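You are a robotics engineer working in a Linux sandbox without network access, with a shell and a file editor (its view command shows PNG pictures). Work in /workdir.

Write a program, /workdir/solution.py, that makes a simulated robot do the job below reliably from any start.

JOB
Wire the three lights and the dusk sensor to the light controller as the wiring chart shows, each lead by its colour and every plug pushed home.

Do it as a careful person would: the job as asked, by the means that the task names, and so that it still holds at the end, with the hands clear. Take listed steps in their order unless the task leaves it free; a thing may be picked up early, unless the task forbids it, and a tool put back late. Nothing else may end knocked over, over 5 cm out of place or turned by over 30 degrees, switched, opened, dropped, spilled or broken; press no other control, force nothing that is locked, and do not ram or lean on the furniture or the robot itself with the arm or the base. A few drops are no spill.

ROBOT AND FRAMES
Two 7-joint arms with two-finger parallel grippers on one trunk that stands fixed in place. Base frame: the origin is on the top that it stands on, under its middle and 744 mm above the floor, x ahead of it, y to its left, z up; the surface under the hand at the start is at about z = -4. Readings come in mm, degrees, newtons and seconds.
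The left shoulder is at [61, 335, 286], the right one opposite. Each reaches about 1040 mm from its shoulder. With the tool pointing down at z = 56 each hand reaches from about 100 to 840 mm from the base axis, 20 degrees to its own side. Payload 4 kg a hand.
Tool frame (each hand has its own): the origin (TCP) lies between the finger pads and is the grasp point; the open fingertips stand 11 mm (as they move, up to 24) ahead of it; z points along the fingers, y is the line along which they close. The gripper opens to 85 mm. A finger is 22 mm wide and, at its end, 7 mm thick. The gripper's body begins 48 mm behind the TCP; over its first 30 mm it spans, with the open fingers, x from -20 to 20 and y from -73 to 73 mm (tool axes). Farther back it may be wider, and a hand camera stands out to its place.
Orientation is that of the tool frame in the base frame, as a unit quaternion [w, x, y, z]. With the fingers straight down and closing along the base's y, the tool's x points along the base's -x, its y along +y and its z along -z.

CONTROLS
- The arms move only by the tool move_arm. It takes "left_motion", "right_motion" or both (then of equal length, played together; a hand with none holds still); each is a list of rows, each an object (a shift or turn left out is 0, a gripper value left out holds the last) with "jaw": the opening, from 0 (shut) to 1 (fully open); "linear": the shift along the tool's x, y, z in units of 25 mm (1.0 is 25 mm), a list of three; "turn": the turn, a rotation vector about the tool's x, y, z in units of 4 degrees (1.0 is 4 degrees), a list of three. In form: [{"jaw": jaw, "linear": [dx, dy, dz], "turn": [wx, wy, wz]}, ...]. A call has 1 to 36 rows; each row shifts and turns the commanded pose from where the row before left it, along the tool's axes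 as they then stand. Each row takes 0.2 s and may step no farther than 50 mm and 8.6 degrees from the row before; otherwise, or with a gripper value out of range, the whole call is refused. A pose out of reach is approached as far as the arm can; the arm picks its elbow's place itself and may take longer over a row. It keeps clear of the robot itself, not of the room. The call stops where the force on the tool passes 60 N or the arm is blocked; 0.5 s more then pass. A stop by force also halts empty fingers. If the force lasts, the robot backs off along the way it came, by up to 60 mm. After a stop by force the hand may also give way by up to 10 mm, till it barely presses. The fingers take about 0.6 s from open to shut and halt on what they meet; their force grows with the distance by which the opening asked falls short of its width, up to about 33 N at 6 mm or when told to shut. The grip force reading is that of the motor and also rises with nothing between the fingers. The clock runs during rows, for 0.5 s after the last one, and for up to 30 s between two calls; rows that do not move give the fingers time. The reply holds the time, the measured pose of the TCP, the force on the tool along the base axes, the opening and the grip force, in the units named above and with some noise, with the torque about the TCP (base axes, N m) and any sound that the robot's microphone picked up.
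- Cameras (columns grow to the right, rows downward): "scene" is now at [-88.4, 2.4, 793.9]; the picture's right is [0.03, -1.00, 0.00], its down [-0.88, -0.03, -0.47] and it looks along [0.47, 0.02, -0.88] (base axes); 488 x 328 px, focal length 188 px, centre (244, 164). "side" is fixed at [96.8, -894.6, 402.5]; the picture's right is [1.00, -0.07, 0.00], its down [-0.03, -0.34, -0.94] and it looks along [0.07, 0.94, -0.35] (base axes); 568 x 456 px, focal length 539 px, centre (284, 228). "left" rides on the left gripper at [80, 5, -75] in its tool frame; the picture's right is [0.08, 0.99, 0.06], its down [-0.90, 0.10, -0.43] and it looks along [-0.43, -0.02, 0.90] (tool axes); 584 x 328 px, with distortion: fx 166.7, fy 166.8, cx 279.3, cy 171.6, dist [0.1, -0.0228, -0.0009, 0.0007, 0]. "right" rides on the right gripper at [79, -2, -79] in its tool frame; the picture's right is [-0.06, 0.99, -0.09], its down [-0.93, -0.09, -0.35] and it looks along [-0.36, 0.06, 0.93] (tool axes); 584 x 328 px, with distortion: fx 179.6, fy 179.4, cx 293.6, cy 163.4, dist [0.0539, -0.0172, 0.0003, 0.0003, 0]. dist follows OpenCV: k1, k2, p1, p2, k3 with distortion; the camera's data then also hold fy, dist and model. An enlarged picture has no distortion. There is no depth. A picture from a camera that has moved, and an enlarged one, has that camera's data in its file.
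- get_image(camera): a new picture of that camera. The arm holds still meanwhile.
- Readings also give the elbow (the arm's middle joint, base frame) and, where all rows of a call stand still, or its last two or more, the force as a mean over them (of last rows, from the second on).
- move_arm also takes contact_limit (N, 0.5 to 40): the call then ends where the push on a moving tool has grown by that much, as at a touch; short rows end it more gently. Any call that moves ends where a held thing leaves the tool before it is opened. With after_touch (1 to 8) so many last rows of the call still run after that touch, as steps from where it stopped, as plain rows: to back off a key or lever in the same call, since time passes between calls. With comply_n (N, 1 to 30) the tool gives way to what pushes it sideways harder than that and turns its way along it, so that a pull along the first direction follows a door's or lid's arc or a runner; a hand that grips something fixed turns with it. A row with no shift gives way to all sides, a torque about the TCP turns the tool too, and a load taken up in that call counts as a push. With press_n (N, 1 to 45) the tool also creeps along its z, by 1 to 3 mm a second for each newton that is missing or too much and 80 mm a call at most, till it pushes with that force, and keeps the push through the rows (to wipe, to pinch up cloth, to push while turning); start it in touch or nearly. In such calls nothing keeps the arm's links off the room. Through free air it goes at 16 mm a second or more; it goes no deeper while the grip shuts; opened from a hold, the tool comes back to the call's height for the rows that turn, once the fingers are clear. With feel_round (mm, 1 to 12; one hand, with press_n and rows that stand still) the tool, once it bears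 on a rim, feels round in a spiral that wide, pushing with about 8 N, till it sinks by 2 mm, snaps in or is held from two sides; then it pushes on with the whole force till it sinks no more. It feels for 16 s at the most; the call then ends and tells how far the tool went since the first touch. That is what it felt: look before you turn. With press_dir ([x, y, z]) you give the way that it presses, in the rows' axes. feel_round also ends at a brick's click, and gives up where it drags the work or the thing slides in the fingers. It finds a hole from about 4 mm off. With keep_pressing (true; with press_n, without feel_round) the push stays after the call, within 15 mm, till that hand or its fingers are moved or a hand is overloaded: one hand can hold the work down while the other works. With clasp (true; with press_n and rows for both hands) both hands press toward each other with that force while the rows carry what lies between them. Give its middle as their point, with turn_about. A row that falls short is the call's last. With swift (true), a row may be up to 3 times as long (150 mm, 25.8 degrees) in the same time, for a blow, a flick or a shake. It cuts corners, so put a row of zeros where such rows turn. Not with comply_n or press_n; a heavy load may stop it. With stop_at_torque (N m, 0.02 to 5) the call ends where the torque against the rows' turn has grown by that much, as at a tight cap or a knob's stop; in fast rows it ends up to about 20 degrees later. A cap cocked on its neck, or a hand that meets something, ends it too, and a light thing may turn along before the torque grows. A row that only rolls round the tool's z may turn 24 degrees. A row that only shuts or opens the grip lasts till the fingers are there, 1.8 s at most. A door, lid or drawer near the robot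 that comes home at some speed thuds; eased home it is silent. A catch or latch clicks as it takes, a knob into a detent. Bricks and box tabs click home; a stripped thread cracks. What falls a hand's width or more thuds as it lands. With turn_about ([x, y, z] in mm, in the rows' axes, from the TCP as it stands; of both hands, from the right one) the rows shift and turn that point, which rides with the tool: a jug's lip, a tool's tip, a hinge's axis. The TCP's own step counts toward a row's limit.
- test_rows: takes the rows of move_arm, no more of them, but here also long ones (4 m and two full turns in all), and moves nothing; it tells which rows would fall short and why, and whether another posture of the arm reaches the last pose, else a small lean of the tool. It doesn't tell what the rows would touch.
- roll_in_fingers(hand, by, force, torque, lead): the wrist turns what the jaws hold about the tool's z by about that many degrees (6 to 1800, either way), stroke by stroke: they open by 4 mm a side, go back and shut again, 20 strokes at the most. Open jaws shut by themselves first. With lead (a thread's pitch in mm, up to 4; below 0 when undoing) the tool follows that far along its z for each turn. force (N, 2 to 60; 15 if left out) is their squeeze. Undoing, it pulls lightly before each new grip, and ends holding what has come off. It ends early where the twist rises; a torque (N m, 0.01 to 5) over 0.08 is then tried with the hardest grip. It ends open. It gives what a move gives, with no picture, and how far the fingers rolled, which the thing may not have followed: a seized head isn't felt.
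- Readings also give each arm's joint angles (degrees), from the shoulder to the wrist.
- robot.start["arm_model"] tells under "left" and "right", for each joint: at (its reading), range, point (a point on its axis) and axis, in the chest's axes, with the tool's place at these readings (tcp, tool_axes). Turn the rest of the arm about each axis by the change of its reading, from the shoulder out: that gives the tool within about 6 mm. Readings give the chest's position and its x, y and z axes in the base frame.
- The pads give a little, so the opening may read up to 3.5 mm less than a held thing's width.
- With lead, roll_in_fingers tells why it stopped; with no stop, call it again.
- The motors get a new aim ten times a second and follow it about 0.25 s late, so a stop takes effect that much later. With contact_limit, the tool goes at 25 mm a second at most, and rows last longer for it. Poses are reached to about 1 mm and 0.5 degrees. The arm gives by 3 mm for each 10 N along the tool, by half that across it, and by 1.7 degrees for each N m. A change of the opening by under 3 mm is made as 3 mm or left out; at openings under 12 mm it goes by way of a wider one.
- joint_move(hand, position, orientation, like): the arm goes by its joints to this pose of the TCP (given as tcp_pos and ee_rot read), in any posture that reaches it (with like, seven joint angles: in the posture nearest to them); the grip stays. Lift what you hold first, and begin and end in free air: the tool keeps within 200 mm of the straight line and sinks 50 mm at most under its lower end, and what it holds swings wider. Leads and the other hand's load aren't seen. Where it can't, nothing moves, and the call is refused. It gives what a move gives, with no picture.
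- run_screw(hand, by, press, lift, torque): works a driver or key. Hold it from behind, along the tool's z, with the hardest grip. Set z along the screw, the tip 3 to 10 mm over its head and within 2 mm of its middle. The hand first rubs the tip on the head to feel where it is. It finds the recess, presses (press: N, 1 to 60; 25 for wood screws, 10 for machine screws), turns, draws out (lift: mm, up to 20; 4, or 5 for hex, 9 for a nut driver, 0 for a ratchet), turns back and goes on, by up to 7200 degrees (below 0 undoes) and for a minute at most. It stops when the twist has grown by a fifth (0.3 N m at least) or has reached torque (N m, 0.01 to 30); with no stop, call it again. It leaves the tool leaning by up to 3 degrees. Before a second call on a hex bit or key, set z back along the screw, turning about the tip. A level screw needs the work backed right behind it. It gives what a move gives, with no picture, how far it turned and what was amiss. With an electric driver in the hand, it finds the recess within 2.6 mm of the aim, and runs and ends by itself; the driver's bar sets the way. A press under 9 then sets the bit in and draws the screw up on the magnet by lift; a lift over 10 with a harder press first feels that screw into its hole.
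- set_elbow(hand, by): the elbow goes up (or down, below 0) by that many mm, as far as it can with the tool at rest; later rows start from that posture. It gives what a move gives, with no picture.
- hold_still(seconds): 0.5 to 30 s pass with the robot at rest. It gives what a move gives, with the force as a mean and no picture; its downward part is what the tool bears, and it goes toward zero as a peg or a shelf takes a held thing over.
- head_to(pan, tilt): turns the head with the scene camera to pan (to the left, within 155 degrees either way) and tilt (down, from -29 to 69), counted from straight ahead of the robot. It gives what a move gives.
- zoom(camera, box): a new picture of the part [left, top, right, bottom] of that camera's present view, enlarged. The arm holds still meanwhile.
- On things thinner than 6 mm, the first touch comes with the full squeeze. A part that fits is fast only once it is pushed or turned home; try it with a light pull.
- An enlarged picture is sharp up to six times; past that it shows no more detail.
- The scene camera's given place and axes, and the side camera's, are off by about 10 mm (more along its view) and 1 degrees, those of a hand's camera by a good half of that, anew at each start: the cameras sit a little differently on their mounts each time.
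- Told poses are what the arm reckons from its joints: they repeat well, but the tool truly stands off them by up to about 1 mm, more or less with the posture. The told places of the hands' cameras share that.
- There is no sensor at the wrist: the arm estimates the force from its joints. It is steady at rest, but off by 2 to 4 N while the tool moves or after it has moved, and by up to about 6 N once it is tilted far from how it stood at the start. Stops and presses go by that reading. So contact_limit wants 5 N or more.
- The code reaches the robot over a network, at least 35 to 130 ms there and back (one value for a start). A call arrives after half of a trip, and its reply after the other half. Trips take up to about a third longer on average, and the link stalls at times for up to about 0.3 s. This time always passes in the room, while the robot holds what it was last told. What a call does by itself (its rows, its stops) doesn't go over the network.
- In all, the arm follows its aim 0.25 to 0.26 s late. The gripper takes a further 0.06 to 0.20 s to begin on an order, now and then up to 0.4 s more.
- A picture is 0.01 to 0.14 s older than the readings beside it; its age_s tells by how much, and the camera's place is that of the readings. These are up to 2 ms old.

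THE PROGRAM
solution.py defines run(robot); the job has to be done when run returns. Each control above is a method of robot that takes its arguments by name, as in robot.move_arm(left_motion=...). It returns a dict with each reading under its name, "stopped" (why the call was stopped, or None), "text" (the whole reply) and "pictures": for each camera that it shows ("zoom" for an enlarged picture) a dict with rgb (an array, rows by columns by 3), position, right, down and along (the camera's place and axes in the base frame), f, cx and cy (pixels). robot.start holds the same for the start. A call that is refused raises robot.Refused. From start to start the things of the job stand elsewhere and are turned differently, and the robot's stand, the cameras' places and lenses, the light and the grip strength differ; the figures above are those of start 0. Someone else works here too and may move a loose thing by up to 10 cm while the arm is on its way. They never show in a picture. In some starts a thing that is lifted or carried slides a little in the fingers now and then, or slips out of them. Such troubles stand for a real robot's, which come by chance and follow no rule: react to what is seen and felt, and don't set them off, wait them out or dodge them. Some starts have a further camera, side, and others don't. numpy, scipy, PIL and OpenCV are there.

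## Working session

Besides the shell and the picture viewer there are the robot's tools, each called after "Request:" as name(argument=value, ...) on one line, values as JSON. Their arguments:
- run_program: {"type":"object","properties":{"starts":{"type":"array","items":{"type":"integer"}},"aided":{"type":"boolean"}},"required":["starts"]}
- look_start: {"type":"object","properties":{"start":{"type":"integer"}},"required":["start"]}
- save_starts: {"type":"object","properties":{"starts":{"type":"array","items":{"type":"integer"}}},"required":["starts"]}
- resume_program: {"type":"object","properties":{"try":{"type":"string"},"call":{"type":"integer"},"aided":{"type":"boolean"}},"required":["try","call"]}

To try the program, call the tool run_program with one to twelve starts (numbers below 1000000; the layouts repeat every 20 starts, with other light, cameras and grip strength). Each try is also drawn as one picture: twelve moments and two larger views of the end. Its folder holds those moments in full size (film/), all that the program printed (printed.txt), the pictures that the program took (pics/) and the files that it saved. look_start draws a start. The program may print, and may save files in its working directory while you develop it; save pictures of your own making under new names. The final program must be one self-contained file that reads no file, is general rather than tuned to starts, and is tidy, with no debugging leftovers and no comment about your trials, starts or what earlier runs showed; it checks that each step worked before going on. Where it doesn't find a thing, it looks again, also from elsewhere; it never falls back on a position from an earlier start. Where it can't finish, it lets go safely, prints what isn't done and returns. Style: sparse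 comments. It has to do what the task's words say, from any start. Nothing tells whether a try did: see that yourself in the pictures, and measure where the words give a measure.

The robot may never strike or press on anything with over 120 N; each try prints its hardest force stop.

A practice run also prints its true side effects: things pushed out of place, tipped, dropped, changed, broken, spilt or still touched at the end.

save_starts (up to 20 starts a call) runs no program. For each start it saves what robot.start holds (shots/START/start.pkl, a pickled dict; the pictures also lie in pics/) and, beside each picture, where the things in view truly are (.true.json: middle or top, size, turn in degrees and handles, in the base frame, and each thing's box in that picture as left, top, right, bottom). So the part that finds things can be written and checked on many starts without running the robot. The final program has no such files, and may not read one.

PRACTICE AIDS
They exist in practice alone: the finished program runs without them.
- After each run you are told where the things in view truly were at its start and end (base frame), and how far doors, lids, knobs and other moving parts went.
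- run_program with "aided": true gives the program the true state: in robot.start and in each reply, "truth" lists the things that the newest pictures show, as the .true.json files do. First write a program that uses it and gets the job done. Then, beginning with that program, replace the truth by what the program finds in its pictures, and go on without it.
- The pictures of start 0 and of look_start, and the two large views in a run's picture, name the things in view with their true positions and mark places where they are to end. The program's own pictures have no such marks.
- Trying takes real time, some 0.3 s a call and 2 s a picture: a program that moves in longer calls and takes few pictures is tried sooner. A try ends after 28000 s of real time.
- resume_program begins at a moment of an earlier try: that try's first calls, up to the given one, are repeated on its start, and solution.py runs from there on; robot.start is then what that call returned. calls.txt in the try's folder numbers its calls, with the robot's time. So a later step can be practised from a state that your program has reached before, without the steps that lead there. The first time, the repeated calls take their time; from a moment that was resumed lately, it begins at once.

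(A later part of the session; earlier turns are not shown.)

```bash
cd /workdir && cat src/c_chart.py dev/exp.py dev/base.py; ls runs/011_start207 runs/011_start207/film; cat runs/008_start0/printed.txt | head -60
```

```text
# ---------------------------------------------------------------- the chart

def stamp(ink):
    rows, columns = np.nonzero(ink > 0.5)
    if len(rows) < 8:
        return np.zeros(24 * 72)
    patch = ink[rows.min():rows.max() + 1, columns.min():columns.max() + 1].astype('f4')
    patch = blur(cv2.resize(patch, (72, 24), interpolation=cv2.INTER_AREA), 1.5).ravel()
    return unit(patch - patch.mean())


def read_words(inks, words):
    """Tells which of the words each patch of ink spells, or None."""
    drawn = [cv2.putText(np.zeros((90, 320), 'u1'), word, (10, 65), cv2.FONT_HERSHEY_SIMPLEX, 2, 1, 6) for word in words]
    match = np.array([stamp(ink) for ink in inks]) @ np.array([stamp(ink) for ink in drawn]).T
    rows, columns = linear_sum_assignment(-match)
    dbg('words', words, match.round(2).tolist())
    return [words[k] if match[row, k] > 0.3 else None for row, k in zip(rows, columns)]


def green_bands(view, height, gap):
    mask = cv2.morphologyEx((tint(blur(view.rgb, 0.7), 'green') > 0.2).astype('u1'), cv2.MORPH_CLOSE, disc(gap))
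    return [(pixels, *oblong(view.on_plane(pixels, height * Z))) for pixels in blobs(mask, 12)
            if view.ray(pixels)[:, 2].max() < -0.3]


def controller_strips(view):
    """Green name strips on a grey lid, as misfit, middle and long direction, likeliest first."""
    found = []
    for _, middle, along, long, wide in green_bands(view, 72, 5):
        if 100 < long < 220 and 8 < wide < 45:
            lid = view.sample(grid(middle, along, np.cross(Z, along), np.linspace(-60, 60, 9), [-24, 24])) + 1
            grey = np.median(np.ptp(lid, axis=-1) / lid.max(-1), 1).max()
            uneven = abs(np.log(lid[0].mean() / lid[1].mean()))
            found.append((abs(long - 175) / 100 + grey + uneven + lid.mean() / 400 + length(middle) / 1000, middle, along))
    return sorted(found, key=lambda strip: strip[0])


def chart_sheet(view, inward):
    """The chart, squared up by its title band to a sheet 400 wide."""
    bands = green_bands(view, 250, 7)
    if not bands:
        raise Trouble('the chart is not in view')
    pixels, middle, along = bands[0][:3]
    hull = view.on_plane(cv2.convexHull(pixels.astype('i4'))[:, 0], middle)
    edges = np.roll(hull, -1, 0) - hull
    edges = edges[(length(edges) > 30) & (np.abs(unit(edges) @ along) > 0.98)]
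    right = unit(np.sign(edges @ np.cross(inward, Z)) @ edges)
    down = spin(right, -30) @ -Z
    flat = (view.on_plane(pixels, middle, np.cross(right, down)) - middle) @ np.array([right, down]).T
    (left, top), (end, _) = np.percentile(flat, [0.3, 99.7], axis=0)
    step = (end - left) / 400
    return view.sample(grid(middle, right, down, left + step * np.arange(400), top + step * np.arange(300)))


def symbol_colour(patch):
    strengths = [np.median(tint(patch, colour)) for colour in COLOURS[:3]] + [0.3]
    return COLOURS[int(np.argmax(strengths))]


def read_chart(view, inward):
    """Gives each colour's controller letter and device."""
    sheet = chart_sheet(view, inward)
    bright = sheet.max(-1)
    ink = 1 - bright / np.percentile(bright[:, 100:390], 75, axis=1, keepdims=True)
    dark = (ink > 0.35) & (np.ptp(sheet, axis=-1) < 0.45 * bright + 10)
    panels = blobs(cv2.morphologyEx(ndimage.binary_fill_holes(dark[:275, :130]).astype('u1'), cv2.MORPH_OPEN, disc(21)), 5000)
    if not panels:
        raise Trouble('the chart cannot be read')
    (left, top), (right, bottom) = panels[0].min(0), panels[0].max(0)
    print_on_panel = ink[top + 4:bottom - 3, left + 10:right - 9] < 0.3
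    glyphs = sorted(blobs(print_on_panel, 80)[:4], key=lambda glyph: glyph[:, 1].mean())
    if len(glyphs) < 4:
        raise Trouble('the chart cannot be read')
    letters, words, starts, ends = [], [], [], []
    for glyph in glyphs:
        (x0, y0), (x1, y1) = glyph.min(0), glyph.max(0)
        row = top + 4 + (y0 + y1) // 2
        letters.append(print_on_panel[y0:y1 + 1, x0:x1 + 1])
        starts.append(symbol_colour(sheet[row - 4:row + 5, right + 5:right + 14]))
        ends.append(symbol_colour(sheet[row - 4:row + 5, 258:267]))
        words.append(word_ink(ink[row - 17:row + 18, 276:392]))
    dbg_image('chart', sheet)
    letters, words = read_words(letters, LETTERS), read_words(words, DEVICES)
    if len(set(starts)) < 4 or len(set(ends)) < 4 or None in letters + words:
        raise Trouble('the chart cannot be read')
    return {colour: (letters[starts.index(colour)], words[ends.index(colour)]) for colour in starts}


def word_ink(ink):
    """Keeps the lettering and drops the frame round it."""
    word, ink = np.zeros(ink.shape), blur(ink, 0.8)
    for pixels in blobs(ink > 0.55 * np.percentile(ink, 97), 25):
        rows = pixels[:, 1]
        if 10 < np.ptp(rows) < 29 and abs(rows.mean() - len(ink) / 2) < 8 and np.ptp(pixels[:, 0]) > 5:
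            word[rows, pixels[:, 0]] = 1
    return word


START=0
def grip_R(yaw, tilt=0, roll=0):
    return Rz(yaw) @ Rx(roll) @ Ry(-tilt) @ DOWN
def project(c, P):
    d = np.asarray(P, float) - c['position']
    x, y = d @ c['right'] / (d @ c['along']), d @ c['down'] / (d @ c['along'])
    if 'dist' in c:
        k1, k2, p1, p2, k3 = c['dist']; r = x*x+y*y; g = 1+k1*r+k2*r*r
        x, y = x*g+2*p1*x*y+p2*(r+2*x*x), y*g+p1*(r+2*y*y)+2*p2*x*y
    return np.stack([c['cx']+c['f']*x, c['cy']+c.get('fy', c['f'])*y], -1)
class Exp(Bot):
    def __init__(s, robot):
        Bot.__init__(s, robot)
        now = s.st
        if 'side' not in s.st.get('pictures', {}): print('keys', list(now), list(now['pictures'])); s.st = pickle.load(open(f'/workdir/shots/{START}/start.pkl','rb'))
        s.st0 = s.st
        s.K = {h: Kinematics(s.st['arm_model'][h], np.array(s.st['chest position'])) for h in ('left', 'right')}
        s.cam = {}
        for h in s.K:
            p, R = s.pose(h); c = dict(s.st['pictures'][h])
            c['position'] = R.T @ (c['position']-p)
            for k in ('right', 'down', 'along'): c[k] = R.T @ c[k]
            s.cam[h] = c
        s.st = now
        if 'time' not in now: s.st = robot.hold_still(seconds=0.5)
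    def q(s, h): return np.array(s.st[h+'_joint angles'])
    def jm(s, h, p, R, like=None):
        Q = s.K[h].postures(np.array(p, float), R, margin=8)
        if not len(Q): print('no ik', p); return
        e = s.K[h].chain(Q)[0][:, 3, 2]
        q = Q[np.argmin(np.abs(Q-(s.q(h) if like is None else like)).sum(1)-e)]
        t = time.time(); t0 = s.st['time']; q0 = s.q(h)
        try:
            s.st = s.r.joint_move(hand=h, position=list(map(float, p)), orientation=R_quat(R), like=q.tolist())
        except s.r.Refused as ex:
            print('refused', p, ex); return
        print('jm', h, 'want', q.round(1), 'got', s.q(h), 'dq', np.abs(q-q0).max().round(), 'T', round(s.st['time']-t0, 1), 'real', round(time.time()-t, 1), 'err', (s.pose(h)[0]-p).round(1), s.st['stopped'])
        return s.st
    def view(s, h):
        if h not in s.cam: return s.st0['pictures'][h]
        p, R = s.pose(h); c = dict(s.cam[h]); c['position'] = p + R @ c['position']
        for k in ('right', 'down', 'along'): c[k] = R @ c[k]
        return c
    def zoom(s, h, P, k):
        c = s.view(h); u, v = project(c, P); H, W = c['rgb'].shape[:2]
        w, hh = W/k/2, H/k/2
        u = np.clip(u, w, W-w); v = np.clip(v, hh, H-hh)
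        r = s.r.zoom(camera=h, box=[float(u-w), float(v-hh), float(u+w), float(v+hh)])
        z = r['pictures']['zoom']
        if 0: print('zoom', h, round(u, 1), round(v, 1), k, r['text'], z['f'], z['cx'], z['cy'], project(z, P).round(1))
        return z
    def show(s, h, tag=''):
        st = s.st
        print(tag, 't', st['time'], st[h+'_tcp_pos'], st[h+'_ee_rot'], 'F', st[h+'_contact_force'], 'gap', st[h+'_finger_gap'], st[h+'_grip_force'], 'q', st[h+'_joint angles'], st['stopped'], [l for l in st['text'].split('\n') if not l.startswith(('time', 'left_', 'right_', 'chest', 'head', 'left joints', 'right joints'))])
from scipy.optimize import least_squares
def find_hole(c, P, n=np.array([1., 0, 0]), r=14, s=5):
    ey = np.cross([0, 0, 1], n)
    a = np.arange(-r*s, r*s+1)/s
    A, B = np.meshgrid(a, a)
    X = np.array(P)+A[..., None]*ey+B[..., None]*np.array([0, 0, 1.])
    uv = project(c, X).astype('f4')
    g = cv2.remap(c['rgb'], uv[..., 0], uv[..., 1], 1, borderMode=cv2.BORDER_REPLICATE).max(2).astype('f4')
    d = cv2.GaussianBlur(g, (0, 0), 3*s)-cv2.GaussianBlur(g, (0, 0), 1.2*s)
    i, j = np.unravel_index(d.argmax(), d.shape)
    rr = np.hypot(A-A[i, j], B-B[i, j])
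    lo, hi = np.median(g[rr < 1.2]), np.median(g[(rr > 3.8) & (rr < 5)])
    m = (g < (lo+hi)/2) & (rr < 4.5)
    return project(c, X[m].mean(0)), 2*np.sqrt(m.sum()/np.pi)/s, lo, hi
def calib(obs, P0, cam):
    M = np.array([cam['right'], cam['down'], cam['along']])
    def res(x):
        out = []
        for c, k, uv in obs:
            A = np.array([c['right'], c['down'], c['along']])
            d = Rot.from_rotvec(np.radians(x[3:6])).as_matrix() @ (A @ (x[6+3*k:9+3*k]-c['position'])-x[:3])
            out += list((d[:2]/d[2]-(uv-[c['cx'], c['cy']])/c['f'])*d[2])
        return np.r_[np.array(out)/0.3, x[:3]/5, x[3:6]/0.6]
    r = least_squares(res, np.r_[np.zeros(6), np.ravel(P0)])
    print('calib', r.x[:6], 'sd', np.sqrt(np.diag(np.linalg.inv(r.jac.T@r.jac)))[:9], '\n', r.x[6:].reshape(-1, 3), '\nres', r.fun[:-6]*.3)
    return r.x
import numpy as np, cv2, pickle, time
from scipy.spatial.transform import Rotation as Rot

def quat_R(q):
    return Rot.from_quat([q[1], q[2], q[3], q[0]]).as_matrix()
def R_quat(R):
    x, y, z, w = Rot.from_matrix(R).as_quat()
    return [float(w), float(x), float(y), float(z)]
def Rz(a): return Rot.from_euler('z', a, degrees=True).as_matrix()
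def Ry(a): return Rot.from_euler('y', a, degrees=True).as_matrix()
def Rx(a): return Rot.from_euler('x', a, degrees=True).as_matrix()
DOWN = np.diag([-1., 1, -1])

class Bot:
    def __init__(s, robot):
        s.r = robot; s.st = robot.start
    def pose(s, h):
        return np.array(s.st[h+'_tcp_pos'], float), quat_R(s.st[h+'_ee_rot'])
    def rows(s, p0, R0, p1, R1, step=40, ang=8, jaw=None):
        rv = Rot.from_matrix(R0.T @ R1).as_rotvec()
        n = int(max(1, np.ceil(np.linalg.norm(p1-p0)/step), np.ceil(np.degrees(np.linalg.norm(rv))/ang)))
        out = []
        for i in range(n):
            Ri = R0 @ Rot.from_rotvec(rv*i/n).as_matrix()
            row = {'linear': list(map(float, Ri.T @ (p1-p0)/n/25)), 'turn': list(map(float, np.degrees(rv)/n/4))}
            if jaw is not None: row['jaw'] = jaw
            out.append(row)
        return out
    def go(s, h, p, R=None, step=40, ang=8, jaw=None, **kw):
        p0, R0 = s.pose(h)
        rows = s.rows(p0, R0, np.array(p, float), R0 if R is None else R, step, ang, jaw)
        for i in range(0, len(rows), 36):
            s.st = s.r.move_arm(**{h+'_motion': rows[i:i+36]}, **kw)
            if s.st['stopped']: print('stopped', s.st['stopped']); break
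        return s.st
runs/011_start207:
calls.txt
d0020_001_chart.jpg
d0023_002_front.jpg
d0024_003_front.jpg
d0025_004_front.jpg
d0027_005_front.jpg
d0029_006_front.jpg
d0031_007_front.jpg
d0033_008_front.jpg
d0035_009_front.jpg
d0038_010_front.jpg
d0041_011_front.jpg
d0044_012_front.jpg
d0046_013_front.jpg
d0048_014_front.jpg
d0051_015_front.jpg
d0062_016_site.pkl
film
film.png
log.txt
pics
printed.txt
solution.py

runs/011_start207/film:
00_0s.png
01_7s.png
02_15s.png
03_15s.png
04_23s.png
05_35s.png
06_43s.png
07_59s.png
08_67s.png
09_74s.png
10_79s.png
11_79s.png
keys ['stopped', 'text', 'time', 'left_tcp_pos', 'left_ee_rot', 'left_contact_force', 'left_torque', 'left_finger_gap', 'left_grip_force', 'left_joint angles', 'left_elbow', 'right_tcp_pos', 'right_ee_rot', 'right_contact_force', 'right_torque', 'right_finger_gap', 'right_grip_force', 'right_joint angles', 'right_elbow', "right joints allow a turn about the tool's z of", 'chest position', 'chest axes', 'head pan, tilt', 'truth', 'pictures', 'arm_model'] []
2.5 [9.7 0.4 0.6] [-19.4, -4.1, 4.1] [-0.26, 0.16, 0.18] 15.1 [([319.0, 40.0, 34.0], 89)] None ['heard: snap']
2.5 [9.8 0.5 0.6] [-24.5, -5.2, 5.2] [-0.26, 0.15, 0.04] 15.1 [([319.0, 40.0, 34.0], 89)] None []
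2.5 [9.8 0.5 0.6] [-28.1, -6.0, 5.9] [-0.25, 0.08, -0.01] 15.1 [([319.0, 40.0, 34.0], 89)] None []
2.5 [9.8 0.6 0.6] [-33.3, -7.2, 7.0] [-0.27, 0.07, -0.02] 15.1 [([319.0, 40.0, 34.0], 89)] None []
2.5 [9.9 0.6 0.6] [-36.5, -7.8, 7.7] [-0.28, 0.09, -0.04] 15.1 [([319.0, 40.0, 34.0], 89)] None []
2.5 [10.   0.6  0.6] [-41.5, -8.6, 8.8] [-0.35, 0.22, -0.07] 15.1 [([319.0, 40.0, 34.0], 89)] None []
-12 [9.9 0.5 0.3] [-20.3, -4.6, 4.4] [-0.13, 0.43, 0.22] 15.1 [([319.0, 40.0, 34.0], 90)] None []
-12 [ 9.8  0.5 -0.1] [1.0, 0.8, -3.0] [-0.01, 0.37, 0.39] 15.1 [([319.0, 40.0, 34.0], 90)] None []
-2 [ 9.8  0.5 -0.1] [4.9, 1.6, -3.8] [-0.02, 0.35, 0.42] 15.1 [([319.0, 40.0, 34.0], 90)] None []
-2 [ 9.7  0.5 -0.2] [8.3, 2.4, -4.7] [-0.01, 0.31, 0.41] 15.1 [([319.0, 40.0, 34.0], 91)] None []
-2 [ 9.6  0.5 -0.3] [11.8, 3.2, -5.7] [0.01, 0.24, 0.43] 15.1 [([319.0, 40.0, 34.0], 91)] None []
-2 [ 9.5  0.5 -0.4] [15.3, 4.0, -6.5] [0.04, 0.18, 0.41] 15.1 [([319.0, 40.0, 34.0], 91)] None []
-2 [ 9.4  0.5 -0.5] [18.7, 4.9, -7.5] [0.03, 0.12, 0.43] 15.1 [([319.0, 40.0, 34.0], 91)] None []
-2 [ 9.3  0.5 -0.5] [22.0, 5.8, -8.1] [0.04, 0.06, 0.42] 15.1 [([319.0, 40.0, 34.0], 91)] None []
-2 [ 7.5  0.4 -0.8] [21.0, 5.6, -7.2] [0.04, 0.02, 0.51] 15.1 [([317.0, 40.0, 34.0], 91)] None []
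-2 [ 2.4  0.4 -0.4] [8.3, 1.9, -0.3] [-0.06, 0.28, 0.08] 15.1 [([312.0, 40.0, 34.0], 91)] None ['heard: pop']
-2 [-8.1  0.   0.8] [1.7, 0.4, -1.6] [-0.13, 0.16, 0.28] 15.1 [([301.0, 39.0, 35.0], 90)] None []
('--- off', [0, 0, 1.5], 0) [-2.3  0.4  2.1] [1.5, -0.5, -0.7] [0.11, 0.1, 0.24] 15.1 [([307.0, 40.0, 36.0], 90)] None []
4 [1.1 0.4 1.9] [1.3, -0.4, -0.7] [0.01, 0.25, 0.27] 15.1 [([311.0, 40.0, 36.0], 90)] None []
4 [3.1 0.  0.1] [-1.4, -0.4, -2.2] [0.05, 0.47, 0.16] 15.1 [([312.0, 39.0, 34.0], 90)] None []
4 [3.9 0.2 0.3] [-8.4, -1.1, 0.0] [-0.27, 0.43, 0.24] 15.1 [([313.0, 39.0, 34.0], 89)] None []
4 [5.  0.4 0.5] [-12.9, -3.0, 1.3] [-0.29, 0.51, 0.21] 15.1 [([314.0, 39.0, 34.0], 89)] None []
4 [6.6 0.3 0.5] [-18.3, -4.4, 1.8] [-0.19, 0.64, 0.23] 15.1 [([316.0, 39.0, 35.0], 89)] None []
4 [10.   0.3  0.4] [-19.5, -3.8, 2.4] [-0.15, 0.52, 0.16] 15.1 [([319.0, 40.0, 34.0], 89)] None ['heard: snap']
-12 [9.7 0.4 0. ] [0.2, 1.2, -3.8] [0.09, 0.21, 0.44] 15.1 [([319.0, 40.0, 34.0], 90)] None []
-12 [ 8.6  0.2 -0.1] [19.6, 6.1, -10.2] [0.19, 0.03, 0.32] 15.1 [([318.0, 40.0, 34.0], 91)] None []
-12 [-13.9  -0.5   2. ] [1.2, 0.5, -0.6] [0.11, 0.11, 0.4] 15.1 [([295.0, 39.0, 36.0], 90)] None ['heard: pop']
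('--- off', [0, 0, 3], 0) [-1.8  0.5  2.9] [1.3, -0.2, 0.3] [-0.21, 0.04, 0.24] 15.1 [([308.0, 40.0, 37.0], 90)] None []
4 [0.7 0.7 2.9] [-1.9, -1.4, -0.5] [-0.01, -0.1, 0.17] 15.1 [([310.0, 40.0, 37.0], 90)] None []
4 [0.8 0.6 3. ] [-9.2, -1.9, 0.9] [0.04, -0.02, 0.26] 15.1 [([310.0, 40.0, 37.0], 90)] None []
4 [5.  0.  0.7] [-6.5, -0.2, -5.7] [0.1, 0.49, 0.48] 15.1 [([314.0, 39.0, 35.0], 89)] None []
4 [5.1 0.  0.8] [-13.4, -2.3, -3.3] [0.09, 0.41, 0.38] 15.1 [([314.0, 39.0, 35.0], 89)] None []
4 [ 6.2 -0.1  0.6] [-17.6, -3.8, -3.2] [-0.11, 0.56, 0.33] 15.1 [([315.0, 39.0, 35.0], 89)] None []
4 [9.8 0.4 0.7] [-18.6, -2.6, -2.0] [-0.1, 0.47, 0.27] 15.1 [([319.0, 40.0, 35.0], 89)] None ['heard: snap']
-12 [9.8 0.5 0.3] [1.6, 1.8, -9.7] [-0.03, 0.35, 0.21] 15.1 [([319.0, 40.0, 34.0], 89)] None []
-12 [8.7 0.2 0. ] [20.6, 5.9, -13.3] [0.02, 0.38, 0.3] 15.1 [([318.0, 40.0, 34.0], 90)] None []
-12 [-13.4  -0.4   3.2] [1.7, 0.2, 0.9] [-0.16, 0.21, 0.28] 15.1 [([296.0, 39.0, 37.0], 90)] None ['heard: pop']
('--- off', [0, 2, 0], 0) [-2.4  2.2 -0.7] [1.1, 0.9, -0.3] [-0.05, 0.22, 0.07] 15.1 [([307.0, 41.0, 34.0], 90)] None []
4 [ 1.2  2.  -0.6] [0.2, -0.4, -0.7] [-0.01, 0.18, 0.27] 15.1 [([311.0, 41.0, 34.0], 90)] None []
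4 [ 1.6  1.7 -0.6] [-6.0, -1.7, 0.2] [-0.02, 0.33, 0.19] 15.1 [([311.0, 41.0, 34.0], 90)] None []
4 [4.1 0.6 0.3] [-10.5, -6.1, 2.8] [-0.05, 0.02, 0.15] 15.1 [([313.0, 39.0, 34.0], 90)] None []
4 [4.8 0.2 0.4] [-15.3, -7.4, 2.6] [0.07, 0.12, 0.21] 15.1 [([314.0, 39.0, 34.0], 89)] None []
4 [6.8 0.3 0.5] [-18.9, -7.9, 3.3] [0.02, -0.03, 0.13] 15.1 [([316.0, 39.0, 34.0], 89)] None []
4 [10.   0.3  0.5] [-20.7, -6.5, 4.2] [-0.52, 0.18, 0.09] 15.1 [([319.0, 40.0, 34.0], 89)] None ['heard: snap']
-12 [9.8 0.3 0.1] [0.1, -2.4, -0.2] [-0.16, 0.34, 0.12] 15.1 [([319.0, 40.0, 34.0], 90)] None []
-12 [ 9.3  0.6 -0.3] [21.7, 2.6, -4.1] [-0.06, 0.03, 0.32] 15.1 [([319.0, 40.0, 34.0], 91)] None []
-12 [-14.    1.8   0.4] [1.1, -0.3, -1.5] [0.09, -0.12, 0.15] 15.1 [([296.0, 41.0, 34.0], 90)] None ['heard: pop']
('--- off', [0, -3.5, 0], 0) [-1.7 -3.3  0.3] [0.4, 0.4, -1.3] [-0.15, -0.09, 0.1] 15.1 [([308.0, 36.0, 34.0], 90)] None []
4 [ 0.9 -3.3  0.2] [-2.8, -0.7, -0.1] [-0.03, 0.03, 0.22] 15.1 [([310.0, 36.0, 34.0], 90)] None []
4 [ 1.  -3.4  0.4] [-8.7, -2.9, 2.3] [-0.1, 0.19, 0.16] 15.1 [([310.0, 36.0, 34.0], 89)] None []
4 [ 1.1 -3.4  0.6] [-15.8, -4.3, 4.1] [-0.12, 0.25, 0.14] 15.1 [([310.0, 36.0, 34.0], 89)] None []
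4 [ 1.2 -3.3  0.8] [-22.6, -5.5, 5.7] [-0.16, 0.33, 0.1] 15.1 [([310.0, 36.0, 35.0], 89)] None []
4 [ 1.3 -3.3  0.9] [-29.7, -7.5, 9.3] [-0.2, 0.33, 0.04] 15.1 [([310.0, 36.0, 35.0], 89)] None []
4 [ 1.4 -3.3  1. ] [-36.0, -9.0, 11.1] [-0.23, 0.4, 0.0] 15.1 [([310.0, 36.0, 35.0], 88)] None []
-12 [ 1.1 -3.2  0.5] [-16.7, -4.6, 4.0] [0.02, 0.11, 0.24] 15.1 [([310.0, 36.0, 34.0], 89)] None []
-12 [-2.  -3.5  0.4] [0.8, -0.5, -1.1] [-0.11, 0.06, 0.35] 15.1 [([308.0, 36.0, 34.0], 90)] None []
-12 [-13.2  -4.3  -0.2] [1.9, -0.3, -1.0] [0.14, 0.16, 0.13] 15.1 [([296.0, 35.0, 34.0], 90)] None []
('--- off', [0, 0, 0], -30) [-1.5 -0.9  0.3] [2.0, -0.4, -1.4] [-0.02, 0.23, 0.05] 15.1 [([308.0, 38.0, 34.0], 90)] None []
4 [ 1.3 -0.   0.2] [-1.7, 0.6, -2.0] [0.07, 0.08, 0.32] 15.1 [([311.0, 39.0, 34.0], 90)] None []
```

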